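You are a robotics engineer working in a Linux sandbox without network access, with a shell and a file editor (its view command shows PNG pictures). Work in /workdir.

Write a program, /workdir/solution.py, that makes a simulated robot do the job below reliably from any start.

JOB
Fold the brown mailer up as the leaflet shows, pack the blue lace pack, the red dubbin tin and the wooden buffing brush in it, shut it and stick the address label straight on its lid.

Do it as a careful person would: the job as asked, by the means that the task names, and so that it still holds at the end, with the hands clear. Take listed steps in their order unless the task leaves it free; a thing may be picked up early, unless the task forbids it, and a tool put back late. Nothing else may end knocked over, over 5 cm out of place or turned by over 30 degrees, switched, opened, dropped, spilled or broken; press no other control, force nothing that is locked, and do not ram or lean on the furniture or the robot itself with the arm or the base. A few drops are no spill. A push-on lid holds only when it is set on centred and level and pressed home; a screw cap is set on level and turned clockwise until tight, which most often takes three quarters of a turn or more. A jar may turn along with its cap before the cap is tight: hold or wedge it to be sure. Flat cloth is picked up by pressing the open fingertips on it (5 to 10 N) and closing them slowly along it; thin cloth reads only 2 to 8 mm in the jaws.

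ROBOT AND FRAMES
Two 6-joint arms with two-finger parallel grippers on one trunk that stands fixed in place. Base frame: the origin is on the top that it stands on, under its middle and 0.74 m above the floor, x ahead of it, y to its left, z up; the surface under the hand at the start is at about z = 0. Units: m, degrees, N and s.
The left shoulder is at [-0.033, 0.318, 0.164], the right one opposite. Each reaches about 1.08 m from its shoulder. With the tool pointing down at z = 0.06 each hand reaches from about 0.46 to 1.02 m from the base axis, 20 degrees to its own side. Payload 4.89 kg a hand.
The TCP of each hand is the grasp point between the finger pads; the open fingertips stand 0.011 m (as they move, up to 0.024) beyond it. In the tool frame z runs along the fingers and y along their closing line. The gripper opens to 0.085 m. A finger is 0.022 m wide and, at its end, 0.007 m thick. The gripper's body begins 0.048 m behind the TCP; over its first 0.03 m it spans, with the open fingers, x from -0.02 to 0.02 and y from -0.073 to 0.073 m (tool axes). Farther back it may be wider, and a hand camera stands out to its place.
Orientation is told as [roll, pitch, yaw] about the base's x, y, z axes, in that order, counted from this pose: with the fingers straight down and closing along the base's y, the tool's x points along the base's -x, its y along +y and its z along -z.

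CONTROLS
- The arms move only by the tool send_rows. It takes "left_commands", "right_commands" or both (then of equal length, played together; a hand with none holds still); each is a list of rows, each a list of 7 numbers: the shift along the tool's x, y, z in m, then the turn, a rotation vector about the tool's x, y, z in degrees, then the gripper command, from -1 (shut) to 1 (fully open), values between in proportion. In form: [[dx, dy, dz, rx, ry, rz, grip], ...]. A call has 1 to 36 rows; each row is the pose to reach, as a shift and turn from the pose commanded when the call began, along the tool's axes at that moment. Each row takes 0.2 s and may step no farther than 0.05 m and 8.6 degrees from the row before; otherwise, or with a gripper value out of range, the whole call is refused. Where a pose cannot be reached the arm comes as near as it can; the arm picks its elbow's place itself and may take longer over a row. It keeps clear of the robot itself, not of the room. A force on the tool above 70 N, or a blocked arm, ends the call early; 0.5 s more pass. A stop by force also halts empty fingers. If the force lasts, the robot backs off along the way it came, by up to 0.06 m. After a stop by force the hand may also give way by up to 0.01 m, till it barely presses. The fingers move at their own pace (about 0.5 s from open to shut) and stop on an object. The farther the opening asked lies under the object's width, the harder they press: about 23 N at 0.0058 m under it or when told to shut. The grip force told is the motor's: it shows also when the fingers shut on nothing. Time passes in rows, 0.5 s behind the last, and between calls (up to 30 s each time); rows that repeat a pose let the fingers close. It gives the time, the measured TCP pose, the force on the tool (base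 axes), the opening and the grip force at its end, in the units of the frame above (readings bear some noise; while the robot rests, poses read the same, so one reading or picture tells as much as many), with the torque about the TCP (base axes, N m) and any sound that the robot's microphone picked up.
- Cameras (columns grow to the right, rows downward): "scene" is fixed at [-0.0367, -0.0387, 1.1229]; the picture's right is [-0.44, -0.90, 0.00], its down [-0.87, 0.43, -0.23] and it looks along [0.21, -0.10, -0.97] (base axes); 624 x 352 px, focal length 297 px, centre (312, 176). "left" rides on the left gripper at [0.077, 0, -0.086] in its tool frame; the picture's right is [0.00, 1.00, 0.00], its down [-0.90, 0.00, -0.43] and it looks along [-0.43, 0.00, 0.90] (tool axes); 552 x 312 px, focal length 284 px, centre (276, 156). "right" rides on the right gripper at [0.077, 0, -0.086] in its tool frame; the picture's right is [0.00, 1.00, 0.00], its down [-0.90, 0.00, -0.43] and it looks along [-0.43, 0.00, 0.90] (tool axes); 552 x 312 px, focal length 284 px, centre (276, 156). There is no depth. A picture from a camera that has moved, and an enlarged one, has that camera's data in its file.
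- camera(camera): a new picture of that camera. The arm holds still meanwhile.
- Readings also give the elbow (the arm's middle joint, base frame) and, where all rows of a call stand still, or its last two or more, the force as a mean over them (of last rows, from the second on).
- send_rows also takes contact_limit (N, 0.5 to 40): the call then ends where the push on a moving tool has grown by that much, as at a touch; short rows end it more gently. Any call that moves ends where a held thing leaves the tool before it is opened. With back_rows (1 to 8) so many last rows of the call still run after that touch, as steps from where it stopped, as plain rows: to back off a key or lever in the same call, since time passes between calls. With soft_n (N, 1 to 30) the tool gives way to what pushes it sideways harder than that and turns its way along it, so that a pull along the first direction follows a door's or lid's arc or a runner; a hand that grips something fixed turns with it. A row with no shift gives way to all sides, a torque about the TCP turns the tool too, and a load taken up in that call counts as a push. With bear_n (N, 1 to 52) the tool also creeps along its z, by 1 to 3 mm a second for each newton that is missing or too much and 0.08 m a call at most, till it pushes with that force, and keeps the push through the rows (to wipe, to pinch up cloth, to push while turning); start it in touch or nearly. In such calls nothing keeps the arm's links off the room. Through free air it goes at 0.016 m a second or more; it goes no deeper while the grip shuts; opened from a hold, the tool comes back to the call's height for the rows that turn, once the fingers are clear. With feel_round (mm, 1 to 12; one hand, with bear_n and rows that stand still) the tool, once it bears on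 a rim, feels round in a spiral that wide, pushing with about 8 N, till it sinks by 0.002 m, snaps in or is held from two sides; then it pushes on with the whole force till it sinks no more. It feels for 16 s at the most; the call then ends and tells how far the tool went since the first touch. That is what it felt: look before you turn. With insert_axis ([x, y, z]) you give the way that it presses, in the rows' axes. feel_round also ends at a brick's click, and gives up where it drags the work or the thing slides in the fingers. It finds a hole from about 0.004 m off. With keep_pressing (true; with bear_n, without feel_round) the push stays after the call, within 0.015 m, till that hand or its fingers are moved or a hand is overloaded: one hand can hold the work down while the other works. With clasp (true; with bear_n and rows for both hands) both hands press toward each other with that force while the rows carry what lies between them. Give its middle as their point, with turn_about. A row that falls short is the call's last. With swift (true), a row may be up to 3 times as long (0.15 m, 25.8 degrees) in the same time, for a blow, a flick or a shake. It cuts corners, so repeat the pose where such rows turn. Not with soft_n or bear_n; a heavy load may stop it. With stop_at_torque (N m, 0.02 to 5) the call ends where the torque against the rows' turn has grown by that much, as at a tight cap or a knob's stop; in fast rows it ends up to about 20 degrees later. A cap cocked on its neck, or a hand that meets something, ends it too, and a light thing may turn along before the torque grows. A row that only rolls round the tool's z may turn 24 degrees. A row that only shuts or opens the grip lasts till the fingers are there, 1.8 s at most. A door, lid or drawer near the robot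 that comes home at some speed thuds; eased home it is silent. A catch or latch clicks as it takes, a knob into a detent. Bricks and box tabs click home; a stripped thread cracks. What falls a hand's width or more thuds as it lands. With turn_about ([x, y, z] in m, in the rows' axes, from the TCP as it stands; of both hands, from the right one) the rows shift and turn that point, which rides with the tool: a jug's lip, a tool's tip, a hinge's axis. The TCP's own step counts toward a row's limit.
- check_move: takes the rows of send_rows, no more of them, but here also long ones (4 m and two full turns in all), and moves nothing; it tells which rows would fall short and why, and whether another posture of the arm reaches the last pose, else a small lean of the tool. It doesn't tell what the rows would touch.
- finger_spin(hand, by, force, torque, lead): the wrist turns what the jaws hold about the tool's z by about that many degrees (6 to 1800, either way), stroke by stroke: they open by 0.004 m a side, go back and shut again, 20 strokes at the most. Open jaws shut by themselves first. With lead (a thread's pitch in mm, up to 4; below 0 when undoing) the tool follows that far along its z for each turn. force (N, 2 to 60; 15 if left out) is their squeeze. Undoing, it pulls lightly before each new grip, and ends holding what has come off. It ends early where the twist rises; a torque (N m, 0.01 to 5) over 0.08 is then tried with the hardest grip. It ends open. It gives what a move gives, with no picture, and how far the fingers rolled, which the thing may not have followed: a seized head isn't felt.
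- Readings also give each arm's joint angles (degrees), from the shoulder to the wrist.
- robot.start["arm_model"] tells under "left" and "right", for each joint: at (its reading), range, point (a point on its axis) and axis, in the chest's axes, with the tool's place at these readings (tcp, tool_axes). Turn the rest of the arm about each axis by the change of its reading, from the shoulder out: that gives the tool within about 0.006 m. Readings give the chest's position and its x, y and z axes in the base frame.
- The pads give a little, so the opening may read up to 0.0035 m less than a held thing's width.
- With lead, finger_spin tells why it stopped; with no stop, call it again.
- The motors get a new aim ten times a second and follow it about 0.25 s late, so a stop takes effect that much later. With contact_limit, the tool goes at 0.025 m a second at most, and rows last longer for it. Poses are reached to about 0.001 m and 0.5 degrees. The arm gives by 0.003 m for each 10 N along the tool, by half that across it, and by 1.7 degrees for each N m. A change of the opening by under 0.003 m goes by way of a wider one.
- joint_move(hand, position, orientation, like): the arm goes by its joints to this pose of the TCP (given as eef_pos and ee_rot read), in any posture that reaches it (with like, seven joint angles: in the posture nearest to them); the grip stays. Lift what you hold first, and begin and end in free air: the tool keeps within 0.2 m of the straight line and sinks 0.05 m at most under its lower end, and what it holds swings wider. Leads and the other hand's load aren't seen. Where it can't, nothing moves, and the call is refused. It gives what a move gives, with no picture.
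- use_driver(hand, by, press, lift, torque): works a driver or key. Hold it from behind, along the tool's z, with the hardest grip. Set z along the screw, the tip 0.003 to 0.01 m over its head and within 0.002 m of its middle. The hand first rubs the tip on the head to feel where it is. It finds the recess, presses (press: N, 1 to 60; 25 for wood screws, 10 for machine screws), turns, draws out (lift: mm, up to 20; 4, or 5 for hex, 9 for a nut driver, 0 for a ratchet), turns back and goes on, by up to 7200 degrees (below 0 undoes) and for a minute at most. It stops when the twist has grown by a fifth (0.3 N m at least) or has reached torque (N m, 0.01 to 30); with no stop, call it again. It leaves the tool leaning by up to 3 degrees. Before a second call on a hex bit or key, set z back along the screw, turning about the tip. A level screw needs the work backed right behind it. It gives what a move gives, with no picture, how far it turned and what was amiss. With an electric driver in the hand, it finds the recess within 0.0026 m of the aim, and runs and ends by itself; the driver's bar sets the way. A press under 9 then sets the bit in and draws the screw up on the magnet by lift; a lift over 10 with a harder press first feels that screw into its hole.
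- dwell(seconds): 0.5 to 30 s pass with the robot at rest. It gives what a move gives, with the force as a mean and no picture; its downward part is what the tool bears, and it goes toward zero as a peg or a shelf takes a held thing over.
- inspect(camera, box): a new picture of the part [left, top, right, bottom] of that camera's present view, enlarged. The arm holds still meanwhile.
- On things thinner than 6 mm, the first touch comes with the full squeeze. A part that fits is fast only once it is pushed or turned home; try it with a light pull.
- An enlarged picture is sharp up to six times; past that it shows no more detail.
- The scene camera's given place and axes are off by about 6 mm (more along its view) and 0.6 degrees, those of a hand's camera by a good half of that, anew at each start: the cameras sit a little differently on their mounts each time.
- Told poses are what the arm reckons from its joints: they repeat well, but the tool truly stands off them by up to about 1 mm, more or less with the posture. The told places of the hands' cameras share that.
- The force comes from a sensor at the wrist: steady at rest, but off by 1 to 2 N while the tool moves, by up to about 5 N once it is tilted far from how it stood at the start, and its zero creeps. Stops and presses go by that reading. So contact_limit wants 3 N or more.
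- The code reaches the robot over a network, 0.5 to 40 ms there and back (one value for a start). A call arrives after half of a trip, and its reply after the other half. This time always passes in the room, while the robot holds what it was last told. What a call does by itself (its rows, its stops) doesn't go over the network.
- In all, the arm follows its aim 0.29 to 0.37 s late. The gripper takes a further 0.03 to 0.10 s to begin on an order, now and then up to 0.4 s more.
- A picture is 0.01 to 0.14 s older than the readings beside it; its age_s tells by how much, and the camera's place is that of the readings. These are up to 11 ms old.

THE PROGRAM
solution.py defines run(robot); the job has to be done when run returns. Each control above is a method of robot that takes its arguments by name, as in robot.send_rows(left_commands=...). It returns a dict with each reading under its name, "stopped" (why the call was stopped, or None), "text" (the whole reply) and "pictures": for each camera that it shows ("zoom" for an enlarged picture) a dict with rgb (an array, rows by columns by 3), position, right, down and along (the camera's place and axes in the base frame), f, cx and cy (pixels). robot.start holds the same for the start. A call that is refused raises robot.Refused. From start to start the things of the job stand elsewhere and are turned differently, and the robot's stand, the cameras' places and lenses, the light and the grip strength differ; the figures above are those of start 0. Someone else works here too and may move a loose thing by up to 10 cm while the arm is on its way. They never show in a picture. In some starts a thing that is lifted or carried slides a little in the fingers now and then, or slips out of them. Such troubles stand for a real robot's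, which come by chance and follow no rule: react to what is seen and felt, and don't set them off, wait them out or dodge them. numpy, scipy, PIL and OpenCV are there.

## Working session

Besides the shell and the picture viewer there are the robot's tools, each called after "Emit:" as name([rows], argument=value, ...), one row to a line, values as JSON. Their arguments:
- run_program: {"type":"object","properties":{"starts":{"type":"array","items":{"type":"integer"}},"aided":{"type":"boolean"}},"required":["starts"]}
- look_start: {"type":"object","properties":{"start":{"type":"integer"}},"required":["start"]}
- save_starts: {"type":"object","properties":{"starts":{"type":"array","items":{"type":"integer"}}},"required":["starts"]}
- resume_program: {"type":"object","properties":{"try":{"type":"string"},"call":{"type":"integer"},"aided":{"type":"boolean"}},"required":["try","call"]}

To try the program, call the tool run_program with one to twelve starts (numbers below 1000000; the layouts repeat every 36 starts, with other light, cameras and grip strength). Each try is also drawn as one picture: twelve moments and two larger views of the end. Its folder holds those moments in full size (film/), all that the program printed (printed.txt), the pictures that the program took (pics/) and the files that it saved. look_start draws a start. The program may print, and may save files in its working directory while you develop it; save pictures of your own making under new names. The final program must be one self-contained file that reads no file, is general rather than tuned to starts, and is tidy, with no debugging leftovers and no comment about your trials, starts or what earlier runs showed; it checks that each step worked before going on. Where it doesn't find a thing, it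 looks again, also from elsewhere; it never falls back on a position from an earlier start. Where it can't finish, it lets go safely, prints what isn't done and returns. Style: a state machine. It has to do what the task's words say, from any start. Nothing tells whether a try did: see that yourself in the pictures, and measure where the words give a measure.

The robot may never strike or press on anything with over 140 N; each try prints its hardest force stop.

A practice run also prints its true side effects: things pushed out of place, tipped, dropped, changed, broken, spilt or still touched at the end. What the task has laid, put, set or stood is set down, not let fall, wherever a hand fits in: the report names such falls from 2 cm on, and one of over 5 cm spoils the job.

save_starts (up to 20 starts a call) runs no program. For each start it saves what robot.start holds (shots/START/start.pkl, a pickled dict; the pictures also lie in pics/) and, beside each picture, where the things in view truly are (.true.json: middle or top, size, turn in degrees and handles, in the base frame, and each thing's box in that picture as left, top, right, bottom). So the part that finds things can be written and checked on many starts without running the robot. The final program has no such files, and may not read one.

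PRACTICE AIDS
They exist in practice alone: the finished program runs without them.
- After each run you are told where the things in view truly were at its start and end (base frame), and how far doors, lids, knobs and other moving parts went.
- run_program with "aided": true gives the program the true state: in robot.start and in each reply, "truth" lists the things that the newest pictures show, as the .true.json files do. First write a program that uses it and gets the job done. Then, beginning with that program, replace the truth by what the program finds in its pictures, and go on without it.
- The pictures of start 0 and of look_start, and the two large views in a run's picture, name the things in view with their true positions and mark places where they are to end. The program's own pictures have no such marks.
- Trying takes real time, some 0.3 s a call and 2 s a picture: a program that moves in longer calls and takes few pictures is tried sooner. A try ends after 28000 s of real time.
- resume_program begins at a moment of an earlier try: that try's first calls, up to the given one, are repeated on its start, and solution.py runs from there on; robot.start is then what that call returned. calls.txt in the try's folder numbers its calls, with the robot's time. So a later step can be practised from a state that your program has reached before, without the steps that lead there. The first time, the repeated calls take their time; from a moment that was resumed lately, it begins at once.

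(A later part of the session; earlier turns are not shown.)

```bash
cd /workdir; cat src/h_job.py
```

```text
# --------------------------------------------------------------------------
# The job, as a state machine
# --------------------------------------------------------------------------

TRIES = 8  # setbacks in a row after which the job is given up
PAPER = 0.15  # the least that the fingers' gap reads with the label between them
TASKS = {"left inner wall": "fold up the left side", "right inner wall": "fold up the right side",
         **{name: f"pack the {name}" for name in GOODS},
         "lid": "shut the mailer", "label": "stick the label on", "smoothing": "press the label down"}


class Job:
    """Each state is a method that returns the next one:

    survey -> plan -> (drag -> plan) -> one of the steps -> verify -> plan ... -> finish

    A Trouble in any of them leads to recover, which frees the hands and goes back to survey,
    verify or plan, or on to finish where it has come too often."""

    def __init__(self, robot):
        self.robot, self.room = robot, Room()
        self.rig = Rig(robot, self.room)
        self.eyes = Eyes(self.rig, self.room)
        self.itinerary, self.way, self.haul, self.tried = [], None, None, None
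        self.surveyed, self.hauls_made, self.setbacks, self.label_spot = False, 0, 0, None
        self.steps = {"front wall": self.front_wall, "lift lid": self.lift_lid, "back wall": self.back_wall,
                      "ears": self.ears, "side": self.side, "pack": self.pick, "wing": self.wing, "shut": self.shut,
                      "label": self.peel, "smooth": self.smooth}

    def run(self):
        state = self.survey
        while state:
            try:
                state = state()
            except (Trouble, self.robot.Refused, ValueError, LookupError) as trouble:
                print(f"{state.__name__}: {trouble}")
                self.note(trouble)
                state = self.recover if self.setbacks < 3 * TRIES else self.finish

    def note(self, trouble):
        room = self.room
        self.setbacks += TRIES if isinstance(trouble, Lost) else 1
        room.tight += 4 * isinstance(trouble, Cramped)
        if self.tried and not isinstance(trouble, Moved):
            cost = 1000 if isinstance(trouble, Cramped) else 200 * bool(self.tried.helps)
            room.shunned.append((self.tried.name, spot_of(room.mailer), cost))
        self.tried = None

    # ---- Parts that the states share

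    def placed(self, keys):
        return [(self.room.mailer @ T, gap) for T, gap in keys]

    def play(self, hand, keys, speed=80.0, **options):
        return self.rig.move({hand: self.placed(keys)}, speed, **options)

    def arrive(self, strokes, alone=False):
        self.rig.travel({hand: self.placed(stroke.keys()) for hand, stroke in strokes.items()}, alone)

    def take_hold(self, hand, stroke, force=25.0):
        self.play(hand, stroke.legs["come"])
        if "on" in stroke.legs:
            self.rig.press(hand, self.placed(stroke.legs["on"])[0], force)
        if "shut" in stroke.legs:
            self.rig.fingers(hand, 0)

    def let_go(self, hand, stroke):
        if "shut" in stroke.legs:
            self.rig.fingers(hand, stroke.legs["leave"][0][1])
        self.play(hand, stroke.legs["leave"], 150)

    def begin(self, job="hold", force=25.0):
        """Both hands come to the mailer and the helper takes hold. Returns the working hand and its legs."""
        way = self.way
        self.arrive({way.helper: way.helps[job], way.hand: way.work})
        self.eyes.check_mailer()
        self.take_hold(way.helper, way.helps[job], force)
        self.eyes.check_mailer(**{"front wall": 90} if "shut" in way.helps[job].legs else {})
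        self.rig.rehearse(way.hand, self.placed(way.work.keys(way.step.helps[job][1])))
        way.begun = True
        return way.hand, way.legs

    def deliver(self):
        """Takes what the hand holds to the mailer, also where that has been moved meanwhile."""
        way, room = self.way, self.room
        for _ in range(3):
            self.arrive({way.hand: way.work})
            before = spot_of(room.mailer)
            self.eyes.find_mailer()
            if spot_distance(spot_of(room.mailer), before) < 12:
                return
            refit = rate_step(room, [way.step.only(way.work)], room.mailer[None], 0)[1][0]
            if refit is None:
                break
            way.helps = refit.helps
        raise Moved("the mailer has moved")

    def end(self):
        self.let_go(self.way.helper, self.way.helps["hold"])
        return self.verify

    # ---- The states

    def survey(self):
        self.eyes.survey()
        self.surveyed, self.setbacks = True, 0
        return self.plan

    def plan(self):
        room = self.room
        stage = next((steps for steps in (folding_steps, packing_steps, closing_steps) if steps(room, room.folds)), None)
        if stage is None:
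            return self.finish
        expected = spot_of(room.mailer)
        self.eyes.find_mailer()
        afresh = not self.itinerary or spot_distance(spot_of(room.mailer), expected) > 25
        if afresh:
            self.itinerary = plan_stage(room, stage)
        result, aim = self.itinerary[0]
        steps = [step for step in stage(room, room.folds) if result in (None, step.result)]
        self.haul, self.way = plan_step(room, steps, 900 if self.hauls_made else 400, aim)
        if self.haul:
            return self.drag
        if self.way:
            self.hauls_made, self.tried = 0, self.way.step
            return self.steps[self.way.step.name]
        if afresh and room.tight <= SNUG:
            raise Trouble("there is no room for the hands")
        self.itinerary, room.tight = [], room.tight - 4 * afresh
        return self.plan

    def drag(self):
        rig, (hand, stroke, frames) = self.rig, self.haul
        self.hauls_made += 1
        if self.hauls_made > 16:
            raise Trouble("the mailer does not come to where there is room")
        over, gap = stroke.keys()[0]
        rig.travel({hand: [(frame @ over, gap) for frame in frames]})
        self.eyes.check_mailer()
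        if "push" in stroke.legs:
            self.play(hand, stroke.legs["come"])
            on, held = self.placed(stroke.legs["on"])[0], stroke.legs["push"][0][0]
            level = 0.0 if self.room.folds else rig.feel(hand, on) + 1
            poses = [shifted(T, level * Z) for T in (on[0], *(frames @ held))]
        elif stroke.only_presses():
            self.take_hold(hand, stroke, 16)
            places = apply(frames, stroke.bears[0])
            poses = shifted(rig.aim[hand], (places[1:] - places[0]) / CREEP)
        else:
            self.take_hold(hand, stroke)
            poses = frames[1:] @ inv(self.room.mailer) @ rig.aim[hand]
        keys = [(T, 0.0 if "shut" in stroke.legs else gap) for T in poses]
        try:
            if stroke.only_presses():
                rig.slide(hand, keys, 14)
            else:
                rig.move({hand: keys}, 85)
        finally:
            self.room.put("mailer", spot_of(rig.aim[hand] @ inv(poses[-1]) @ frames[-1]))
            self.let_go(hand, stroke)
        return self.plan

    def front_wall(self):
        def play(name, speed):
            rig.move({hand: [(shifted(T, shift), gap) for T, gap in self.placed(legs[name])]}, speed)

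        rig, (hand, legs) = self.rig, self.begin(force=42)
        self.play(hand, legs["come"])
        inward, shift = self.room.mailer[:3, 1], rig.feel(hand, self.placed(legs["on"])[0]) * Z
        play("off", 70)
        for _ in range(4):
            shift += 0.7 * inward - 0.5 * Z
            play("aside", 70)
            free = rig.force(hand)
            play("lift", 12)
            if (free - rig.force(hand)) @ inward > 4:
                break
        play("fold", 50)
        rig.dwell(8)
        play("leave", 100)
        return self.end()

    def lift_lid(self):
        helper, hold, tip = self.way.helper, self.way.helps["hold"], self.way.helps.get("tip")
        hand, legs = self.begin("tip" if tip else "hold")
        if tip:
            self.play(helper, tip.legs["tip"], 30)
        self.play(hand, legs["come"] + legs["rest"])
        if tip:
            self.play(helper, tip.legs["shut"], 30)
            self.let_go(helper, tip)
            self.arrive({helper: hold}, alone=True)
            self.take_hold(helper, hold)
        self.play(hand, legs["lift"], 125)
        self.rig.dwell(5)
        self.play(hand, legs["leave"], 150)
        return self.end()

    def back_wall(self):
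        hand, legs = self.begin()
        self.play(hand, legs["come"] + legs["fold"], 120)
        self.rig.dwell(11)
        self.play(hand, legs["leave"], 150)
        return self.end()

    def ears(self):
        hand, legs = self.begin()
        self.play(hand, legs["come"] + legs["sweep"] + legs["leave"], 125)
        return self.end()

    def side(self):
        (hand, legs), helper, hold = self.begin(), self.way.helper, self.way.helps["hold"]
        self.play(hand, legs["come"], 130)
        if "under" in legs:
            self.play(helper, hold.legs["tip"], 30)
            self.play(hand, legs["under"], 125)
            self.play(helper, hold.legs["shut"], 30)
        self.play(hand, legs["lift"], 125)
        self.play(hand, legs["curl"] + legs["roll"], 40)
        return self.latch

    def latch(self):
        """The fingers bring the tabs over their slots, and the palm presses them home."""
        rig, hand, legs = self.rig, self.way.hand, self.way.legs
        for gap in (8.0, 6.0, 4.0):
            self.play(hand, legs["squeeze"], 10)
            rig.fingers(hand, gap)
            rig.press(hand, (self.placed(legs["home"])[0][0], gap), 28)
            rig.move({hand: [(rig.at(hand), gap)]})
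            rig.fingers(hand, 30)
            self.play(hand, legs["leave"][:1])
            if "click" in rig.heard:
                break
        self.play(hand, legs["leave"][1:], 150)
        return self.end()

    def pick(self):
        rig, room, way = self.rig, self.room, self.way
        hand, (name,) = way.hand, way.step.result
        fetch, (width, length, height) = way.work.fetch.changed(inv(room.frames[name])), GOODS[name]
        for _ in range(2):
            rig.travel({hand: fetch.changed(room.frames[name]).keys() + self.placed(way.work.keys())})
            if self.eyes.find_thing(name, 2.5) > 20:
                raise Moved(f"the {name} has moved")
        reach = width / 2 + 22
        fingertips = apply(room.frames[name] @ fetch.legs["come"][-1][0], dots((-12, 12), (-reach, reach), 20))
        ledge = max(room.level_at(tip) for tip in fingertips) - room.frames[name][2, 3]
        way.taken = fetch.changed(shifted(room.frames[name], max(ledge - 3, 0) * Z)).legs
        rig.travel({hand: way.taken["come"] + self.placed(way.work.keys())})
        way.begun = True
        rig.move({hand: way.taken["come"][:-1]}, 80)
        touched = rig.move({hand: way.taken["come"][-1:]}, 20, contact_limit=7)
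        if touched or self.setbacks < TRIES / 2 and not self.eyes.sees_in_place(name, hand):
            raise Moved(f"the {name} is not between the fingers")
        if not rig.grip(hand, width):
            raise Trouble(f"the fingers did not shut on the {name}")
        middles = [(0, y, height / 2) for y in np.linspace(-1, 1, 3) * (length - width) / 2]
        rig.loads[hand] = apply(inv(goods_grip(name)), middles), 28
        del room.blocks[name]
        rig.move({hand: way.taken["leave"]}, 80)
        return self.stow

    def stow(self):
        rig, way = self.rig, self.way
        hand, legs, (name,) = way.hand, way.legs, way.step.result
        self.deliver()
        if rig.squeeze(hand) < 3:
            raise Trouble(f"the {name} has slipped out")
        self.play(hand, legs["come"], 70)
        self.play(hand, legs["down"], 25, contact_limit=8)
        rig.unload(hand)
        self.room.frames[name] = self.room.mailer @ pose((*PACKED_AT[name], CARD))
        rig.fingers(hand, legs["leave"][0][1])
        self.play(hand, legs["leave"][1:], 80)
        return self.verify

    def wing(self):
        hand, legs = self.begin()
        self.play(hand, legs["fold"], 70)
        self.rig.dwell(4)
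        self.play(hand, legs["leave"], 100)
        return self.end()

    def shut(self):
        rig, (hand, legs) = self.rig, self.begin()
        self.play(hand, legs["take"], 120)
        rig.fingers(hand, 0)
        self.play(hand, legs["crease"], 40)
        rig.dwell(2)
        self.play(hand, legs["ease"], 60)
        rig.fingers(hand, 30)
        for name, speed in (("over", 120), ("guide", 45), ("close", 40)):
            self.play(hand, legs[name], speed)
        self.play(hand, legs["home"][:-1], 60)
        rig.press(hand, self.placed(legs["home"])[-1], 15)
        rig.dwell(4)
        self.play(hand, legs["leave"], 100)
        return self.end()

    def peel(self):
        rig, room, way = self.rig, self.room, self.way
        hand, fetch = way.hand, way.work.fetch.changed(inv(room.frames["label"]))
        self.eyes.look_at(apply(room.frames["feeder"], FIGURES["feeder"].marks), 220, [hand])
        if self.eyes.find_thing("feeder", 1.8) > 12:
            raise Moved("the feeder has moved")
        peel = fetch.changed(room.frames["label"])
        rig.travel({hand: peel.keys() + self.placed(way.work.keys())})
        self.eyes.check_feeder(hand)
        rig.rehearse(hand, peel.keys())
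        rig.move({hand: peel.legs["come"]}, 60)
        rig.fingers(hand, 0)
        rig.move({hand: peel.legs["peel"]}, 30)
        rig.move({hand: peel.legs["leave"]}, 80)
        if rig.opening(hand) < PAPER:
            raise Trouble("the fingers did not get the label")
        way.begun, way.taken = True, peel.legs
        rig.loads[hand] = apply(inv(fetch.legs["come"][-1][0]), dots((-25, 25), (-22, 22), -10)), 38
        return self.stick

    def stick(self):
        way = self.way
        self.deliver()
        self.rig.unload(way.hand)
        self.play(way.hand, way.legs["come"] + way.legs["lay"], 45, settle=2)
        if self.rig.try_travel({way.helper: self.placed(way.helps["hold"].keys())}, alone=True):
            self.take_hold(way.helper, way.helps["hold"], 15)
        self.play(way.hand, way.legs["free"], 15)
        self.play(way.hand, way.legs["leave"], 25)
        self.rig.back_off(way.helper, 0)
        return self.verify

    def smooth(self):
        rig, hand, legs = self.rig, self.way.hand, self.way.legs
        self.arrive({hand: self.way.work})
        self.eyes.check_mailer()
        for T, gap in self.placed(legs["dabs"]):
            rig.move({hand: [(shifted(T, 14 * Z), gap)]}, 60, settle=2)
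            rig.press(hand, (T, gap), 12)
            rig.move({hand: [(shifted(T, 14 * Z), gap)]})
        self.play(hand, legs["leave"])
        return self.verify

    def verify(self):
        room, step, self.way = self.room, self.way.step, None
        if step.name == "pack":
            worked = self.eyes.sees_packed(*step.result)
        elif step.name == "ears":
            worked = self.eyes.sees_ears_in(step.result)
        elif step.name in ("label", "smooth"):
            self.label_spot = self.eyes.find_stuck_label()
            worked = self.label_spot is not None
        else:
            worked = self.eyes.sees_folded(step.result) and (step.name != "side" or "click" in self.rig.heard)
        if not worked:
            raise Trouble(f"the step '{step.name}' did not work")
        room.folds.update(step.result)
        for name in step.result:
            room.blocks.pop(name, None)
        self.itinerary, self.setbacks, self.tried, self.rig.heard = self.itinerary[1:], 0, None, ""
        room.tight = min(room.tight, TIGHT) if self.itinerary else TIGHT
        return self.plan

    def recover(self):
        way, self.itinerary, self.hauls_made = self.way, [], 0
        if self.rig.loads:
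            self.put_back(way)
        for wider, hand in itertools.product((16, 0), (way.hand, way.helper) if way else HANDS):
            self.rig.back_off(hand, wider)
        if self.setbacks >= TRIES:
            return self.finish
        return self.verify if way and way.begun else self.plan if self.surveyed else self.survey

    def put_back(self, way):
        """What the hand still holds is set down where it was taken, or else straight below."""
        rig, hand, (name,) = self.rig, way.hand, way.step.result
        holds = rig.squeeze(hand) > 3
        if holds:
            rig.try_travel({hand: way.taken["leave"]})
        rig.unload(hand)
        if name in GOODS:
            self.room.put(name, spot_of(rig.aim[hand] @ inv(goods_grip(name))))
            self.eyes.seen_as[name] = FIGURES[name]
        if holds:
            rig.nudge(hand, (way.taken["come"][-1][0][2, 3] - rig.aim[hand][2, 3]) * Z, contact_limit=6)

    def finish(self):
        undone = [task for flag, task in TASKS.items() if flag not in self.room.folds]
        if self.label_spot and abs(self.label_spot[2]) > 5:
            undone.append(f"set the label straight (it is {abs(self.label_spot[2]):.0f} degrees off)")
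        print("Not done: " + "; ".join(undone) if undone else "The parcel is packed, shut and labelled.")


def run(robot):
    Job(robot).run()
```

```bash
cd /workdir; cat src/d_plan.py
```

```text
# --------------------------------------------------------------------------
# Planning
# --------------------------------------------------------------------------

SNUG, TIGHT, ROOMY = -2.0, 6.0, 30.0  # clearances: the least at need, the least as a rule, and one that is ample
MAST = [Box(np.eye(4), (-48, -48, 0), (48, 48, 70)), Box(np.eye(4), (-95, -32, 65), (85, 32, 118)),
        Box(pose((0, 0, 100), rot(Y, -9.6)), (-44, -22, 0), (22, 22, 1000))]
CEILING = 690.0  # the arms stay under any shelf over the table
ARM_FOOT, MAST_FOOT, SHOULDER_SWEEP = 70.0, 50.0, 222.0  # radii

# The feeder's frame is under the middle of its label, and the leaflet's under the middle of its lower edge.
BOARD_TOP, FEEDER_TOP, LEAFLET_FACE = 9.0, 75.3, pose(axes=rot(X, 60.5))
BLOCKS = {
    "leaflet": Box(LEAFLET_FACE, (-210, -80, -170), (210, 305, 0)),
    "board": Box(np.eye(4), (-70, -135, 0), (70, 135, 29)),
    "feeder": Box(np.eye(4), (-60, -16, 0), (60, 95, FEEDER_TOP)),
    "label": Box(np.eye(4), (-50, -47, -7), (50, 46, 1)),
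    **{name: Box(np.eye(4), (-x / 2, -y / 2, 0), (x / 2, y / 2, z)) for name, (x, y, z) in GOODS.items()},
}


def inside(bounds, points):
    """How far points are inside the lowest and highest x and y."""
    x, y = points[..., 0], points[..., 1]
    (x0, y0), (x1, y1) = np.float32(bounds)
    return np.minimum(np.minimum(x - x0, x1 - x), np.minimum(y - y0, y1 - y))


class Room:
    """What is known of the things on the table."""

    def __init__(self):
        self.mailer = None
        self.folds, self.angles = {}, {}  # what the steps so far have done, and the creases' angles as last seen
        self.frames, self.blocks = {}, {}  # of the other things, by name
        self.table = np.zeros((2, 2))  # its lowest and highest x and y
        self.walls = np.zeros((2, 2))  # the same for the space that the arms may use
        self.tight = TIGHT  # it grows where the robot won't go as near as that, and shrinks where nothing else fits
        self.shunned = []  # (a step's name, a spot where it has failed, the cost of trying there again)
        self.headroom = 0.0  # the hands keep above this while the table is not known

    def put(self, name, spot):
        """Notes where a thing is."""
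        if name == "mailer":
            self.mailer = lying(*spot[:3])
            return
        self.frames[name] = lying(*spot, self.level_at(spot) if name in GOODS else FEEDER_TOP * (name == "label"))
        self.blocks[name] = BLOCKS[name].moved(self.frames[name])
        if name == "feeder":
            self.put("label", spot)

    def level_at(self, spot):
        """The height of what a loose thing lies on here: the mailer's floor, the board or the table."""
        for frame, half, level in ((self.mailer, (95, 59), CARD), (self.frames["board"], (70, 135), BOARD_TOP)):
            if (np.abs(apply(inv(frame), (*spot[:2], 0))[:2]) < half).all():
                return level
        return 0.0

    def card(self, as_seen=False):
        """The mailer's blocks: with room for its lid's sway, or else just as it was seen."""
        if self.mailer is None:
            return []
        if as_seen:
            return mailer_boxes(self.mailer, [{**self.folds, **self.angles}], (0,))
        strays = {name: angle for name, angle in self.angles.items() if abs(angle - self.folds.get(name, 0)) > 12}
        return mailer_boxes(self.mailer, [self.folds, {**self.folds, **strays}])

    def arm_gap(self, balls, ignore=(), shy=0.0):
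        """An arm's distance from itself, the walls, the table and all that stands on it but the mailer."""
        boxes = MAST + [box for name, box in self.blocks.items() if name not in ignore]
        gaps = np.minimum(box_distance(boxes, balls), inside(self.walls, balls))
        heights = balls[..., LINKS, 2]
        gaps[..., LINKS] = np.minimum(gaps[..., LINKS], np.minimum(heights, CEILING - heights))
        if self.headroom:
            gaps[..., WRIST_ON] = np.minimum(gaps[..., WRIST_ON], balls[..., WRIST_ON, 2] - self.headroom)
        return np.nan_to_num(np.minimum(own_gap(balls) - shy, (gaps - ARM_RADII)[..., MOVING].min(-1)), nan=-np.inf)

    def travel_gap(self, hand, q, gap, other, boxes, load=None, shy=0.0):
        """The clearance of an arm on its way, with a load (balls in the tool's frame, radius).
        Its distances from itself and from the other arm count as smaller by `shy`."""
        T, balls = arm_shape(hand, q, gap)
        moving, radii = balls[..., MOVING, :], ARM_RADII[MOVING]
        clear = np.minimum(np.minimum(self.arm_gap(balls, shy=shy), arms_gap(balls, other) - shy), outreach(q) - 45)
        clear = np.minimum(clear, np.minimum(box_gap(boxes, moving, radii), (moving[..., 2] - radii).min(-1)))
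        if load is not None:
            held, radii = np.float32(apply(T, load[0])), np.full(len(load[0]), load[1])
            boxes = boxes + MAST + list(self.blocks.values())
            for each in (box_gap(boxes, held, radii), ball_gap(held, radii, other, ARM_RADII),
                         ball_gap(held, radii, balls[..., :19, :], ARM_RADII[:19]), (held[..., 2] - radii).min(-1),
                         inside(self.table, held).min(-1)):
                clear = np.minimum(clear, each)
        return clear

    def on_table(self, frames, points, margin):
        return (inside(self.table, apply(frames, points)) > margin).all(-1)

    def off_table(self, frames, points, margin):
        return (inside(self.table, apply(frames, points)) < -margin).all(-1)

    def steady(self, frames, rim):
        return self.on_table(frames, rim.mean(0)[None], 45)

    def mailer_gap(self, frames, rim, held=False):
        """For the mailer at each of these frames: its clearance, and how much of
        it lies flat in the slit under the robot's feet."""
        points = np.float32(apply(frames, rim))
        x, y, raised = points[..., 0], points[..., 1], rim[:, 2] > 2 * CARD
        feet = np.minimum(np.hypot(x - SHOULDER[0], np.abs(y) + SHOULDER[1]) - ARM_FOOT, np.hypot(x, y) - MAST_FOOT)
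        gap = box_distance(self.blocks.values(), points).min(-1)
        gap = np.minimum(np.where(gap > 0, gap + 5, -10), inside(self.walls, points).min(-1))
        if raised.any():
            gap = np.minimum(gap, np.minimum(feet[..., raised], box_distance(MAST[1:], points[..., raised, :]) - 1).min(-1))
        borne = self.on_table(frames, np.zeros((1, 3)), 15) & (held | self.steady(frames, rim))
        return np.where(borne, gap, -np.inf), (feet <= 5).mean(-1)

    def swings_freely(self, hand, frames, rim):
        """Whether an arm's shoulder can swing past the mailer, at each of these frames."""
        tall = apply(frames, rim[rim[:, 2] > 95])[..., :2]
        return (norm(tall - FEET[hand]) > SHOULDER_SWEEP + self.tight).all(-1)

    def rests(self):
        """Each arm's balls in those of its resting postures for which there is room."""
        shapes = {hand: arm_shape(hand, RESTS, OPEN)[1] for hand in HANDS}
        fits = {hand: self.arm_gap(shapes[hand]) > TIGHT for hand in HANDS}
        return {hand: shapes[hand][fits[hand]][:1 if fits[hand][:10].all() else None] for hand in HANDS}

    def leeway(self, hand, balls):
        """For each row of an arm's shapes: its clearance from the other arm, where that rests best."""
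        clear = np.full(len(balls), -np.inf)
        for rest in self.rests[OTHER[hand]]:
            rows = clear < ROOMY
            clear[rows] = np.maximum(clear[rows], arms_gap(balls[rows], rest).min(1))
        return clear


def stroke_balls(room, hand, frames, keys, boxes=(), ignore=(), slack=0.0):
    """An arm's balls along keys, given in each of these frames, and its least clearance.
    The blocks `boxes`, given in the same frame as the keys, count for all but the gripper."""
    balls = np.zeros((len(frames), len(keys), len(ARM), 3), np.float32)
    clear = np.full(len(frames), -np.inf)
    if not len(frames):
        return balls, clear
    q = joints(hand, frames[:, None] @ np.array([T for T, _ in keys]), slack)
    reached = np.isfinite(q).all((1, 2)) & (np.abs(np.diff(q, axis=1)) < 100).all((1, 2))
    if reached.any():
        balls[reached] = shape = arm_shape(hand, q[reached], np.array([gap for _, gap in keys]))[1]
        local = apply(np.float32(inv(frames[reached]))[:, None], shape[..., LINKS, :])
        clear[reached] = np.minimum(room.arm_gap(shape, ignore), box_gap(boxes, local, ARM_RADII[LINKS])).min(1)
    return balls, clear


def thinned(keys):
    """The keys that differ enough from the one before to be worth checking."""
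    kept = keys[:1]
    for T, gap in keys[1:]:
        if norm(apply(T, [(0, 0, 0), (80, 0, -HAND)]) - apply(kept[-1][0], [(0, 0, 0), (80, 0, -HAND)])).max() > 35:
            kept.append((T, gap))
    return kept + keys[-1:]


def cramp(clear, least):
    """The cost of a small clearance, in mm of dragging."""
    return np.where(clear >= least, np.interp(clear, (0, 18, ROOMY), (600, 144, 0)), np.inf)


class Way:
    """A step with the hands chosen for it and their strokes."""

    def __init__(self, step, hand, work, helps):
        self.step, self.hand, self.helper, self.work, self.helps = step, hand, OTHER[hand], work, helps
        self.legs, self.begun, self.taken = work.legs, False, None  # taken: the legs by which the hand got its load


def rate_work(room, step, hand, work, frames, least):
    """The working arm's balls and its clearance, for the mailer at each frame."""
    balls, clear = stroke_balls(room, hand, frames, thinned(work.keys()), step.before)
    fits = np.flatnonzero(clear >= least)
    clear[fits[np.isnan(joints(hand, frames[fits, None] @ np.array([T for T, _ in work.keys()]))).any((1, 2))]] = -np.inf
    for (leg, k), boxes in step.moments.items():
        fits = clear >= least
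        clear[fits] = np.minimum(clear[fits], stroke_balls(room, hand, frames[fits], [work.legs[leg][k]], boxes)[1])
    fits = clear >= least
    if work.fetch:
        fetching = stroke_balls(room, hand, np.eye(4)[None], work.fetch.keys())[0]
        local = apply(inv(frames[fits])[:, None], fetching[..., WRIST_ON, :])
        clear[fits] = np.minimum(clear[fits], box_gap(step.before, local, ARM_RADII[WRIST_ON]).min(1))
    if not step.helps:
        clear[fits] = np.minimum(clear[fits], room.leeway(hand, balls[fits]))
    return balls, clear


def rate_step(room, steps, frames, least, limit=np.inf):
    """For the mailer at each frame: the cost of the best way among these steps, and that way."""
    best, ways = np.zeros(len(frames)) + limit, [None] * len(frames)
    for step in steps:
        gaps, buried = zip(*(room.mailer_gap(frames, rim) for rim in step.rims))
        place_cost = step.cost + cramp(np.min(gaps, 0), least) / 2 + 1500 * np.max(buried, 0)
        if step.name == "lift lid":  # with its lid up, the mailer hardly gets out from behind the robot's feet
            place_cost += 1500 * (frames[:, 0, 3] < SHOULDER[0])
        for name, spot, cost in room.shunned:
            place_cost += cost * (name == step.name) * (spot_distance(spot_of(frames), spot) < 20)
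        for hand in HANDS:
            place_cost[~room.swings_freely(hand, frames, step.rims[-1])] += 100 if step.helps else np.inf
        for hand in HANDS:
            works = [work for work in step.work if hand in work.hands]
            index = np.flatnonzero((place_cost < best) & bool(works))
            floor, holds = place_cost[index], {}
            for job, (strokes, during) in step.helps.items():
                boxes = step.boxes_in(during)
                holds[job] = [stroke_balls(room, OTHER[hand], frames[index], thinned(stroke.keys()[:-2]), boxes)
                              for stroke in strokes]
                for stroke, (_, clear) in zip(strokes, holds[job]):
                    clear[~room.on_table(frames[index], stroke.bears, 20)] = -np.inf
                floor = floor + cramp(np.max([clear for _, clear in holds[job]], 0), least)
            for work in works:
                suited = room.on_table(frames[index], work.bears, 8) & room.off_table(frames[index], work.voids, 32)
                rows = np.flatnonzero((floor + work.cost < best[index]) & suited)
                if not len(rows):
                    continue
                balls, clear = rate_work(room, step, hand, work, frames[index[rows]], least)
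                cost, picks = place_cost[index[rows]] + work.cost + cramp(clear, least), {}
                for job, (strokes, during) in step.helps.items():
                    alive = np.flatnonzero(cost < best[index[rows]])
                    near = stroke_balls(room, hand, frames[index[rows[alive]]], thinned(work.keys(during)))[0] \
                        if during else balls[alive]
                    costs = np.full((len(strokes), len(rows)), np.inf)
                    for k, (held, clear) in enumerate(holds[job]):
                        held, clear = held[rows[alive]], clear[rows[alive]]
                        fits = cramp(clear, least) + strokes[k].cost < costs[:, alive].min(0)
                        for working, moment in ((near, -1), (near if during else near[:, [0, -1]], 0)):
                            clear[fits] = np.minimum(clear[fits], arms_gap(working[fits], held[fits, moment, None]).min(1))
                            fits &= clear >= least
                        costs[k, alive[fits]] = cramp(clear[fits], least) + strokes[k].cost
                    cost, picks[job] = cost + costs.min(0), [strokes[k] for k in costs.argmin(0)]
                for k in np.flatnonzero(cost < best[index[rows]]):
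                    best[index[rows[k]]] = cost[k]
                    ways[index[rows[k]]] = Way(step, hand, work, {job: picks[job][k] for job in picks})
    return np.where([way is None for way in ways], np.inf, best), ways


def rate_fetch(room, hand, stroke, ignore):
    """The cost of a stroke, given in the base frame, on a thing that stays where it is."""
    balls, clear = stroke_balls(room, hand, np.eye(4)[None], stroke.keys(), ignore=ignore)
    return cramp(np.minimum(clear, room.leeway(hand, balls)), room.tight)[0] + stroke.cost


def folding_steps(room, folds):
    """The steps that may come next on the way from the blank to the open box."""
    if "front wall" not in folds:
        return front_wall_steps(folds)
    if "back wall" not in folds:
        return lid_lifting_steps(folds)
    if folds["back wall"] < 60:
        return back_wall_steps(folds, (room.angles if "back wall" in room.folds else folds)["back wall"])
    return [step for side in SIDES if f"{side} inner wall" not in folds
            for step in (side_steps(folds, side, room.angles.get(f"{side} outer wall", 0))
                         if f"{side} front ear" in folds else ear_steps(folds, side))]


def packing_steps(room, folds):
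    """The step that packs the first of the remaining goods that a hand can get at."""
    steps = []
    for name in (name for name in GOODS if name not in folds):
        picks = [stroke.changed(room.frames[name]) for stroke in goods_picks(name)]
        fetches = [min(((pick, hand, rate_fetch(room, hand, pick, ("board", name, *folds))) for pick in picks),
                       key=lambda fetch: fetch[2]) for hand in HANDS]
        steps = [Step("pack", folds, [goods_placing(name).after(*fetch) for fetch in fetches], {END: {name: True}})]
        if any(np.isfinite(cost) for _, _, cost in fetches):
            break
    return steps


def label_steps(room, folds):
    """The label may be taken by either free corner, and read from the front or else from the back."""
    steps = []
    for s in (1, -1):
        options = []
        for aside, camera in itertools.product((-50, -38, -25, -12, 0, 15, 30, 45, 60, 75, 90), (90, -90)):
            peels = [label_peel(aside, camera, bend).on_side(s).changed(room.frames["label"])
                     for bend in (12, 25, 38, 50, 62)]
            for hand in HANDS:
                costs = [rate_fetch(room, hand, peel, ("label", "feeder")) for peel in peels]
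                options.append((min(costs), hand, peels[np.argmin(costs)], aside, camera))
        options = [option for option in sorted(options, key=lambda option: option[0])[:6] if np.isfinite(option[0])]
        for turn in (0, 180):
            goal = lying(*LABEL_AT[:2], turn, LABEL_AT[2])
            lays = [label_lay(aside, camera).on_side(s).changed(goal).after(peel, hand, cost)
                    for cost, hand, peel, aside, camera in options]
            steps.append(Step("label", folds, lays, {END: {"label": True}}, 4 * turn,
                              hold=(label_holds(s, goal), ("free", "leave"))))
    return steps


def closing_steps(room, folds):
    """The steps that may come next on the way from the packed box to the labelled parcel."""
    wings = [step for side in SIDES if f"{side} lid wing" not in folds for step in wing_steps(folds, side)]
    if wings or "lid" not in folds:
        return wings or shutting_steps(folds)
    if "label" not in folds:
        return label_steps(room, folds)
    return [] if "smoothing" in folds else smoothing_steps(folds)


def in_parts(function, frames, size=1500):
    return np.concatenate([function(frames[k:k + size]) for k in range(0, len(frames), size)], -1)


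CELL = np.array([20.0, 20.0, 12.0])  # of the grid of the mailer's places and turns
NEW_GRIP = 120.0


def grip_fits(room, hand, stroke, frames, rim, boxes, extra=0):
    """Whether a hand can take and keep its hold on the mailer at each of these frames, with its last
    joint well short of the stop. Close to the arm's own foot, fingertips that press while they move would jam."""
    balls, clear = stroke_balls(room, hand, frames, stroke.legs["come"][-1:], boxes, slack=-extra / 2)
    berth = room.tight + 6 + extra
    fits = (clear > berth) & room.on_table(frames, stroke.bears, 25 + berth) & room.swings_freely(OTHER[hand], frames, rim)
    fits[fits] = np.abs(joints(hand, frames[fits] @ stroke.keys()[0][0])[:, 5]) < 166
    if stroke.only_presses():
        fits &= norm(apply(frames, stroke.bears[0])[:, :2] - FEET[hand]) > 430
    fits[fits] = room.leeway(hand, balls[fits]) > berth
    return fits


def toll(gap, buried):
    """How many times a stretch of the mailer's way counts where it is tight."""
    return 6 * buried + np.interp(gap, (0, 10, ROOMY), (25, 5, 1))


class DragMap:
    """The spots of a grid, and what it costs to drag the mailer there by its front wall.
    It sets out from any of the spots `sources`, each at its own cost."""

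    def __init__(self, room, folds, sources, costs):
        self.grips = list(itertools.product(HANDS, drag_grips(folds)))
        boxes, rim, here = standing_boxes([folds]), mailer_rim(folds), sources[costs.argmin()]
        low = np.minimum(sources[:, :2].min(0), (100, -450)) - 60
        low[0] = low[0] if sources[:, 0].min() > 100 else min(low[0], room.table[0, 0] + 20)
        high = np.maximum(sources[:, :2].max(0), (room.table[1, 0] - 80, 450)) + 60
        first = np.append(np.floor((low - here[:2]) / CELL[:2]), 0).astype(int)
        shape = (*np.ceil((high - low) / CELL[:2]).astype(int) + 1, round(360 / CELL[2]))
        cells = np.indices(shape).reshape(3, -1).T
        self.spots, count = here + (cells + first) * CELL, len(cells)
        number = np.full(np.add(shape, (1, 1, 0)), -1)
        number[tuple(cells.T)] = np.arange(count)

        def numbers(places):
            return number[tuple((places.astype(int) % number.shape).T)]

        starts = numbers(np.round((sources - here) / CELL) - first)
        gap, buried = in_parts(lambda frames: np.array(room.mailer_gap(frames, rim, True)), lying(*self.spots.T))
        free, steady = gap >= 0, room.steady(lying(*self.spots.T), rim)
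        free[starts] = steady[starts] = True

        # Layer 0 of the graph is the mailer let go of. Each grip has a layer above it; then come the sources.
        self.first_source = (len(self.grips) + 1) * count
        entries = self.first_source + np.arange(len(starts))
        root = entries[-1] + 1
        edges = [(np.full(len(starts), root), entries, costs + 1), (entries, starts, np.ones(len(starts)))]
        for layer, grip in enumerate(self.grips, 1):
            sliding = grip[1].only_presses()
            fits = free & (steady | (not sliding))
            fits[fits] = in_parts(lambda frames: grip_fits(room, *grip, frames, rim, boxes), lying(*self.spots[fits].T))
            cell, stop = np.flatnonzero(fits), np.flatnonzero(fits & steady)
            fee = np.full(len(stop), NEW_GRIP / 2)
            edges += [(stop, layer * count + stop, fee), (layer * count + stop, stop, fee)]
            for move in filter(any, itertools.product((-1, 0, 1), (-1, 0, 1), (0,) if sliding else (-1, 0, 1))):
                beside = numbers(cells[cell] + move)
                a, b = (each[fits[beside] & (beside >= 0)] for each in (cell, beside))
                length = norm(move * CELL * (0.5, 0.5, 1.25)) * toll(gap[b], buried[b]) * (1 + sliding)
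                edges.append((layer * count + a, layer * count + b, length))
        a, b, length = map(np.concatenate, zip(*edges))
        cost, self.before = dijkstra(sparse.csr_matrix((length, (a, b)), (root + 1,) * 2), True, root, True)
        self.cost = cost[:count]

    def way_to(self, goal):
        """The source that a spot is reached from, and the first haul (hand, stroke, frames) or None."""
        nodes = [goal]
        while nodes[0] < self.first_source:
            nodes.insert(0, self.before[nodes[0]])
        layers, cells = np.divmod(nodes[2:], len(self.spots))
        haul = None
        if layers.any():
            spots = self.spots[cells[:layers.argmin()]]
            spots[:, 2] = np.unwrap(spots[:, 2], period=360)
            spots[1:-1] = (spots[:-2] + 2 * spots[1:-1] + spots[2:]) / 4
            hand, stroke = self.grips[layers[0] - 1]
            haul = hand, stroke, lying(*spots[:9 if stroke.only_presses() else None].T)
        return nodes[0] - self.first_source, haul


class ShoveTree:
    """The same for the flat blank and the shut box, which have no wall to take hold of:
    the spots that a few shoves in a row take them to. Later shoves are given more room."""

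    def __init__(self, room, folds, sources, costs):
        self.room, self.boxes, self.rim = room, standing_boxes([folds]), mailer_rim(folds)
        self.spots, self.cost, self.ways = sources, costs, [(k, None) for k in range(len(costs))]
        options = list(itertools.product(HANDS, shoves(folds)))
        newest = np.argsort(costs)[:200]
        for extra in (0, 6, 8, 8, 8, 8, 8, 8)[:3 if folds else None]:
            spots, costs, ways = [self.spots], [self.cost], list(self.ways)
            for hand, (stroke, motions) in options:
                for rows, frames, cost in self.outcomes(hand, stroke, motions, newest, extra):
                    spots.append(spot_of(frames[:, -1]))
                    costs.append(cost)
                    ways += [(self.ways[row][0], self.ways[row][1] or (hand, stroke, way)) for row, way in zip(rows, frames)]
            spots, costs = np.vstack(spots), np.concatenate(costs)
            order = np.argsort(costs)
            kept = order[np.unique(np.round(spots[order] / CELL), axis=0, return_index=True)[1]]
            newest = np.flatnonzero(kept >= len(self.ways))
            newest = np.random.default_rng(0).permutation(newest)[:300 if room.tight >= TIGHT else 700]
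            self.spots, self.cost, self.ways = spots[kept], costs[kept], [ways[k] for k in kept]

    def outcomes(self, hand, stroke, motions, rows, extra):
        """For each length of a shove: the rows that it can set out from, the mailer's frames and the costs."""
        def fits(frames):
            return grip_fits(self.room, hand, stroke, frames, self.rim, self.boxes, extra)

        rows = rows[fits(lying(*self.spots[rows].T))]
        frames = (lying(*self.spots[rows].T)[:, None, None] @ motions).reshape(-1, *motions.shape[1:])
        least = np.clip(self.room.mailer_gap(frames[:, 0], self.rim)[0] - 1, 0, self.room.tight + 6 + extra)
        rows = np.repeat(rows, len(motions))
        cost = self.cost[rows] + NEW_GRIP * (1 + stroke.only_presses() / 2)
        for k in range(1, motions.shape[1]):
            gap, buried = self.room.mailer_gap(frames[:, k], self.rim)
            cost, alive = cost + 12 * toll(gap, buried), (gap >= least) & fits(frames[:, k])
            rows, frames, least, cost = rows[alive], frames[alive], least[alive], cost[alive]
            if not len(rows):
                return
            yield rows, frames[:, :k + 1], cost

    def way_to(self, goal):
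        return self.ways[goal]


def hauls(room, folds, sources=None, costs=np.zeros(1)):
    kind = DragMap if "front wall" in folds and "lid" not in folds else ShoveTree
    return kind(room, folds, spot_of(room.mailer)[None] if sources is None else sources, costs)


def rate_spots(room, steps, spots, fares, slack=0.0, best=np.inf):
    """The cost of getting to each spot and doing one of the steps there, and the ways.
    Spots that cost more than the best one by over `slack` are left out."""
    costs, ways = np.full(len(fares), np.inf), np.empty(len(fares), object)
    order = np.argsort(fares)
    for k in range(0, len(order), 500):
        rows = order[k:k + 500][fares[order[k:k + 500]] < best + slack]
        if not len(rows):
            break
        costs[rows], ways[rows] = rate_step(room, steps, lying(*spots[rows].T), room.tight + 4, best + slack - fares[rows])
        costs[rows] += fares[rows]
        best = min(best, costs[rows].min())
    return costs, ways


def spot_distance(a, b):
    return norm(wrap(a - b, np.array([1e9, 1e9, 360])) * (1, 1, 2.5))


def plan_ahead(room, next_steps, folds, slack, *sources):
    """Finds places for all the steps of a stage, so that none leads into a dead end.
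    Returns the source set out from and a list of (a step's result, its spot), or None."""
    groups = [list(group) for _, group in itertools.groupby(next_steps(room, folds), lambda step: step.result)]
    if not groups:
        return sources[1].argmin(), []
    reach, options = hauls(room, folds, *sources), []
    for steps in groups:
        best = min((costs.min() for costs, _ in options), default=np.inf)
        options.append((rate_spots(room, steps, reach.spots, reach.cost, slack, best)[0], steps[0].result))
    for costs, result in sorted(options, key=lambda option: option[0].min()):
        rows = np.flatnonzero(np.isfinite(costs))
        found = len(rows) and plan_ahead(room, next_steps, {**folds, **result}, slack, reach.spots[rows], costs[rows])
        if found:
            row = rows[found[0]]
            return reach.way_to(row)[0], [(result, reach.spots[row])] + found[1]
    return None


def plan_stage(room, next_steps):
    """An itinerary for a stage, with less clearance where it takes that, or else a free choice of its next step."""
    while True:
        found = plan_ahead(room, next_steps, room.folds, 300) or plan_ahead(room, next_steps, room.folds, np.inf)
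        if found or room.tight <= SNUG:
            return found[1] if found else [(None, None)]
        room.tight -= 4


def plan_step(room, steps, content, aim=None):
    """Returns the next haul toward where one of the steps can be done, near the spot `aim`, or
    else the way to do it here, if any. The mailer stays where it is if that costs under `content`."""
    def detour(spots):
        return 0 if aim is None else np.interp(spot_distance(spots, aim), (20, 70), (0, 500), right=np.inf)

    (best,), (way,) = rate_step(room, steps, room.mailer[None], room.tight)
    best += detour(spot_of(room.mailer))
    if best >= content:
        reach = hauls(room, room.folds)
        costs = rate_spots(room, steps, reach.spots, reach.cost + detour(reach.spots), best=best)[0]
        if costs.min() < best - 10:
            return reach.way_to(costs.argmin())[1], None
    return None, way


def joint_line(a, b):
    return np.linspace(a, b, int((np.abs(b - a) / (2, 2, 2, 4, 4, 7)).max()) + 2)


def find_route(gap_at, start, goal, berth):
    """Joint angles from start to goal that keep clear, or None. Two trees are grown toward each other."""
    ends = np.array([start, goal])
    end_gaps = gap_at(ends)
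    scale = np.array([1, 1, 1, 0.6, 0.6, 0.25])

    def clear_part(a, b):
        line = joint_line(a, b)
        wanted = np.minimum((end_gaps - 2 + berth / 44 * norm((line[:, None] - ends) * scale)).min(1), berth)
        return line[:np.argmin(np.append(gap_at(line) >= wanted, False))]

    def joined(a, b):
        return len(clear_part(a, b)) == len(joint_line(a, b))

    def grow(tree, target):
        branch = min(tree, key=lambda each: norm((each[-1] - target) * scale))
        part = clear_part(branch[-1], target)
        if len(part) > 1:
            tree.append(branch + [part[-1]])
        return len(part) > 1

    chance = np.random.default_rng(0)
    trees = [[start]], [[goal]]
    for attempt in range(250):
        if joined(trees[0][-1][-1], trees[1][-1][-1]):
            break
        spread = min(10 + attempt / 2, 50) * chance.normal(size=6)
        target = np.clip(start + chance.uniform() * (goal - start) + spread - (0, 10, 5, 0, 0, 0), *JOINT_RANGE.T)
        if grow(trees[attempt % 2], target):
            grow(trees[1 - attempt % 2], trees[attempt % 2][-1][-1])
    else:
        return None
    corners = trees[0][-1] + trees[1][-1][::-1]
    route = np.vstack([joint_line(a, b) for a, b in zip(corners, corners[1:])])
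    for _ in range(60 * (len(corners) > 2)):
        i, j = np.sort(chance.integers(len(route), size=2))
        if joined(route[i], route[j]):
            route = np.vstack([route[:i], joint_line(route[i], route[j]), route[j + 1:]])
    return route
```

```bash
cd /workdir; cat dev/build.sh; cat dev/t_side.py; cat dev/t_rec.py; ls dev dev/rp /tmp/rp/*; ls
```

```text
#!/bin/bash
# build.sh            -> clean solution.py ; build.sh - < test.py -> with dev aids and the test's run()
cd /workdir; cat src/*.py dev/aid.py > dev/lib.py
if [ $# -eq 0 ]; then cat src/*.py > solution.py; else cat dev/lib.py "$@" > solution.py; fi
def run(robot):
    import types
    m = sys.modules[Room.__module__] = types.ModuleType(Room.__module__); m.__dict__.update(globals())
    R = Rec(robot); j = restore(R, '/workdir/dev/rp/185_plan.pkl')
    room = j.room; room.shunned = []; j.eyes.find_mailer()
    j.way = rate_step(room, [s for s in folding_steps(room, room.folds) if s.name == 'side'], room.mailer[None], 0)[1][0]
    j.side()
    rig, hand = j.rig, j.way.hand
    T = rig.aim[hand]
    rig.press(hand, (shifted(T, -17 * Z), 32), 15)
    rig.dwell(4)
    rig.move({hand: [(T, 32)]}, 40)
    j.latch()
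import pickle, traceback, sys
def V(v): return ','.join('%.0f' % x for x in v)
class Rec(Spy):
    """Records every reply, for replay."""
    def __init__(s, robot):
        s.replies, s.pics, s.job = [], [], None
        s.out, s.rep = open('trace.txt', 'w'), open('replies.pkl', 'wb')
        Spy.__init__(s, robot)
    def note(s, r):
        Spy.note(s, r)
        bare = {k: v for k, v in r.items() if k not in ('pictures', 'text')}
        bare['pictures'] = {c: {k: v for k, v in p.items() if k != 'rgb'} for c, p in (r.get('pictures') or {}).items()}
        pickle.dump(bare, s.rep); s.rep.flush()
        for n in s.fresh: SEEN[n] = s.calls
        j = s.job
        for c, p in bare['pictures'].items():
            e = dict(call=s.calls + 1, cam=c, tag='/'.join(f.name for f in traceback.extract_stack()[-9:-3] if '<' not in f.name), pic=p, true=dict(TRUE), fresh=list(s.fresh))
            if j: e.update(at={h: j.rig.at(h) for h in HANDS}, aim=dict(j.rig.aim), gap=dict(j.rig.gap), prior=j.room.mailer, folds=dict(j.room.folds), angles=dict(j.room.angles))
            s.pics.append(e)
        if r.get('stopped') and 'as was asked' not in r['stopped']: s.say('   #%d stop: %s' % (s.calls + 1, r['stopped'][:90]))
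        if r.get('heard'): s.say('   #%d heard %s' % (s.calls + 1, r['heard']))
        return r
    def say(s, text): print(text, file=s.out, flush=True)
SEEN = {}
def errors(j):
    room, out = j.room, ''
    if room.mailer is None: return ''
    if 'brown mailer' in TRUE:
        e = spot_of(inv(true_pose('brown mailer')) @ room.mailer)
        if norm(e * (1, 1, 2)) > 2.5: out += ' ERR(%s)%s' % (V(e), '' if j.robot.calls - SEEN['brown mailer'] < 3 else 'old')
    return out
def traced(j, name):
    state = getattr(j, name)
    def wrapper():
        R, room = j.robot, j.room
        if name in ('plan', 'verify'):
            pickle.dump(dict(room=room, lenses=j.eyes.lenses, mounts=j.eyes.mounts, aim=j.rig.aim, gap=j.rig.gap, state=name,
                             job={k: getattr(j, k) for k in ('itinerary', 'way', 'hauls_made', 'setbacks')}), open('s%d.pkl' % R.calls, 'wb'))
        head, c0, p0, way, haul = '#%d t%.0f %s' % (R.calls, j.rig.reading['clock'], name), time.process_time(), len(R.pics), j.way, j.haul
        if name == 'drag': head += ' %s%s to %s' % (haul[0][0], '@' if 'push' in haul[1].legs else '_' if 'on' in haul[1].legs else '>', V(spot_of(haul[2][-1])))
        elif way and name not in ('plan', 'verify', 'recover'): head += ' ' + way.hand[0]
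        try:
            return state()
        except Exception as e:
            head += ' !!%s: %s [%s]' % (type(e).__name__, str(e)[:110], '/'.join(f.name for f in traceback.extract_tb(e.__traceback__)[2:7]))
            raise
        finally:
            if name == 'survey' and room.mailer is not None:
                head += ' table %s walls %s %s' % (V(room.table.ravel()), V(room.walls.ravel()), [V(b.frame[:2, 3]) for k, b in room.blocks.items() if 'clut' in k])
                for n in room.frames:
                    try: head += ' %s(%s)' % (SHORT(n), V(wrap(spot_of(room.frames[n]) - true_spot(n), np.array([1e9, 1e9, 180])))) if n != 'label' else ''
                    except KeyError: head += ' %s@%s' % (SHORT(n), V(spot_of(room.frames[n])))
            if name in ('plan', 'survey') and room.mailer is not None: head += ' @' + V(spot_of(room.mailer))
            if name != 'drag': head += errors(j)
            if name == 'verify':
                last = j.__dict__.setdefault('last', {})
                for n in PANELS:
                    t, m = TRUE.get(n, {}).get('now'), room.angles.get(n, 0)
                    if abs((t or m) - last.get(n, 0)) > 4: head += ' %s=%s%s' % (SHORT(n), '%.0f' % t if t is not None else '', '/%.0f' % m if t is None or abs(m - t) > 4 else ''); last[n] = t or m
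                for n in [NAMES[x] for x in way.step.result if x in NAMES] + ['address label'] * (way.step.name in ('label', 'smooth')):
                    if n in TRUE: head += ' %s t%s' % (V(spot_of(inv(true_pose('brown mailer')) @ true_pose(n))), TRUE[n].get('tilt'))
                if j.label_spot: head += ' label ' + V(j.label_spot)
            R.say(head + ' p%d c%.0f' % (len(R.pics) - p0, time.process_time() - c0))
            pickle.dump(R.pics, open('log.pkl', 'wb'))
    wrapper.__name__ = name
    return wrapper
def instrument(j):
    j.robot.job = j
    for name in ['survey', 'plan', 'drag', 'latch', 'stow', 'stick', 'verify', 'recover', 'finish'] + [f.__name__ for f in j.steps.values()]:
        setattr(j, name, traced(j, name))
    j.steps = {k: getattr(j, f.__name__) for k, f in j.steps.items()}
class Here(pickle.Unpickler):
    def find_class(s, m, n): return globals()[n] if n in globals() and not m.startswith(('numpy', 'builtins')) else super().find_class(m, n)
RESUME = {508: '/workdir/runs/089_start249/s284.pkl', 659: '/workdir/runs/089_start245/s379.pkl'}
def restore(R, path):
    S = Here(open(path, 'rb')).load()
    R.start = dict(R.dwell(seconds=0.5), pictures={c: R.camera(camera=c)['pictures'][c] for c in ('scene', 'left', 'right')})
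    j = Job(R); j.room.__dict__.update(S['room'].__dict__); j.__dict__.update(S['job']); j.surveyed = True
    j.eyes.lenses, j.eyes.mounts, j.eyes.newest = S['lenses'], S['mounts'], {}; j.rig.gap = S['gap']
    instrument(j); j.survey = getattr(j, S['state'])
    return j
def run(robot):
    import types
    m = sys.modules[Room.__module__] = types.ModuleType(Room.__module__); m.__dict__.update(globals())
    R = Rec(robot)
    if robot.start['clock'] > 5: j = restore(R, RESUME[min(RESUME, key=lambda t: abs(t - robot.start['clock']))])
    else: j = Job(R); instrument(j)
    j.run()
    print('t%.0f calls %d pics %d cpu %.0f' % (j.rig.reading['clock'], R.calls, len(R.pics), time.process_time()))
/tmp/rp/095_start255:
0_survey.pkl
43_drag.pkl
43_plan.pkl
46_plan.pkl
55_front_wall.pkl
64_verify.pkl
80_plan.pkl

/tmp/rp/095_start258:
0_survey.pkl
103_drag.pkl
103_plan.pkl
107_plan.pkl
115_lift_lid.pkl
123_verify.pkl
141_drag.pkl
141_plan.pkl
145_plan.pkl
153_back_wall.pkl
162_verify.pkl
171_drag.pkl
171_plan.pkl
174_plan.pkl
182_ears.pkl
192_verify.pkl
204_plan.pkl
206_drag.pkl
210_plan.pkl
219_ears.pkl
228_verify.pkl
238_plan.pkl
240_side.pkl
248_latch.pkl
248_verify.pkl
268_plan.pkl
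268_side.pkl
276_latch.pkl
276_verify.pkl
297_drag.pkl
297_plan.pkl
301_plan.pkl
309_pick.pkl
319_stow.pkl
327_verify.pkl
333_plan.pkl
334_pick.pkl
346_stow.pkl
354_verify.pkl
360_plan.pkl
361_pick.pkl
372_stow.pkl
381_verify.pkl
387_plan.pkl
388_wing.pkl
397_verify.pkl
408_plan.pkl
410_drag.pkl
415_plan.pkl
423_wing.pkl
431_verify.pkl
440_plan.pkl
440_shut.pkl
44_drag.pkl
44_plan.pkl
455_verify.pkl
482_peel.pkl
482_plan.pkl
488_stick.pkl
48_plan.pkl
498_verify.pkl
509_plan.pkl
509_smooth.pkl
512_verify.pkl
57_drag.pkl
61_plan.pkl
70_drag.pkl
74_plan.pkl
81_front_wall.pkl
89_verify.pkl
log.pkl

/tmp/rp/095_start261:
0_survey.pkl
101_verify.pkl
120_drag.pkl
120_plan.pkl
124_plan.pkl
132_back_wall.pkl
142_verify.pkl
151_plan.pkl
151_recover.pkl
42_drag.pkl
42_plan.pkl
48_plan.pkl
57_front_wall.pkl
67_verify.pkl
80_drag.pkl
80_plan.pkl
84_plan.pkl
92_lift_lid.pkl
log.pkl

/tmp/rp/095_start263:
0_survey.pkl
105_drag.pkl
105_plan.pkl
109_plan.pkl
117_ears.pkl
125_verify.pkl
137_plan.pkl
139_side.pkl
147_latch.pkl
147_verify.pkl
185_plan.pkl
185_recover.pkl
187_drag.pkl
192_plan.pkl
200_side.pkl
209_latch.pkl
209_verify.pkl
241_plan.pkl
241_recover.pkl
243_drag.pkl
248_plan.pkl
256_side.pkl
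265_latch.pkl
265_verify.pkl
297_plan.pkl
297_recover.pkl
299_drag.pkl
304_plan.pkl
36_front_wall.pkl
36_plan.pkl
44_verify.pkl
59_drag.pkl
59_plan.pkl
62_plan.pkl
69_lift_lid.pkl
78_verify.pkl
87_back_wall.pkl
87_plan.pkl
96_verify.pkl
log.pkl

dev:
__pycache__
aid.py
build.sh
cal.py
cal2.py
calls.py
col.py
cs.py
d1.py
d2.py
d3.py
d4.py
data.py
diag.py
drags.py
drift.py
ed.py
exp.py
fail.py
fake.py
folded.py
fwmap.py
fws.py
fwv.py
fwv2.py
inplace.py
kin.py
lab.py
layouts.py
lib.py
lifts.py
maps.py
mk.sh
mk_layouts.py
mont.py
near.py
ortho.py
packs.py
peels.py
picks.py
pr.py
pr2.py
pr3.py
pr4.py
probe.pkl
probe.py
probe2.pkl
replay.py
rolls.py
rp
shuts.py
st.py
stops.py
stops2.py
t1.py
t_drop.py
t_full.py
t_head.py
t_label.py
t_layouts.py
t_part.py
t_peel.py
t_probe.py
t_push.py
t_rec.py
t_side.py
tabs.py
top.py
tumbles.py
unders.py
vm.py
vt.py
why_route.py

dev/rp:
139_side.pkl
185_plan.pkl
dev
pics
runs
shots
solution.py
src
start0
```

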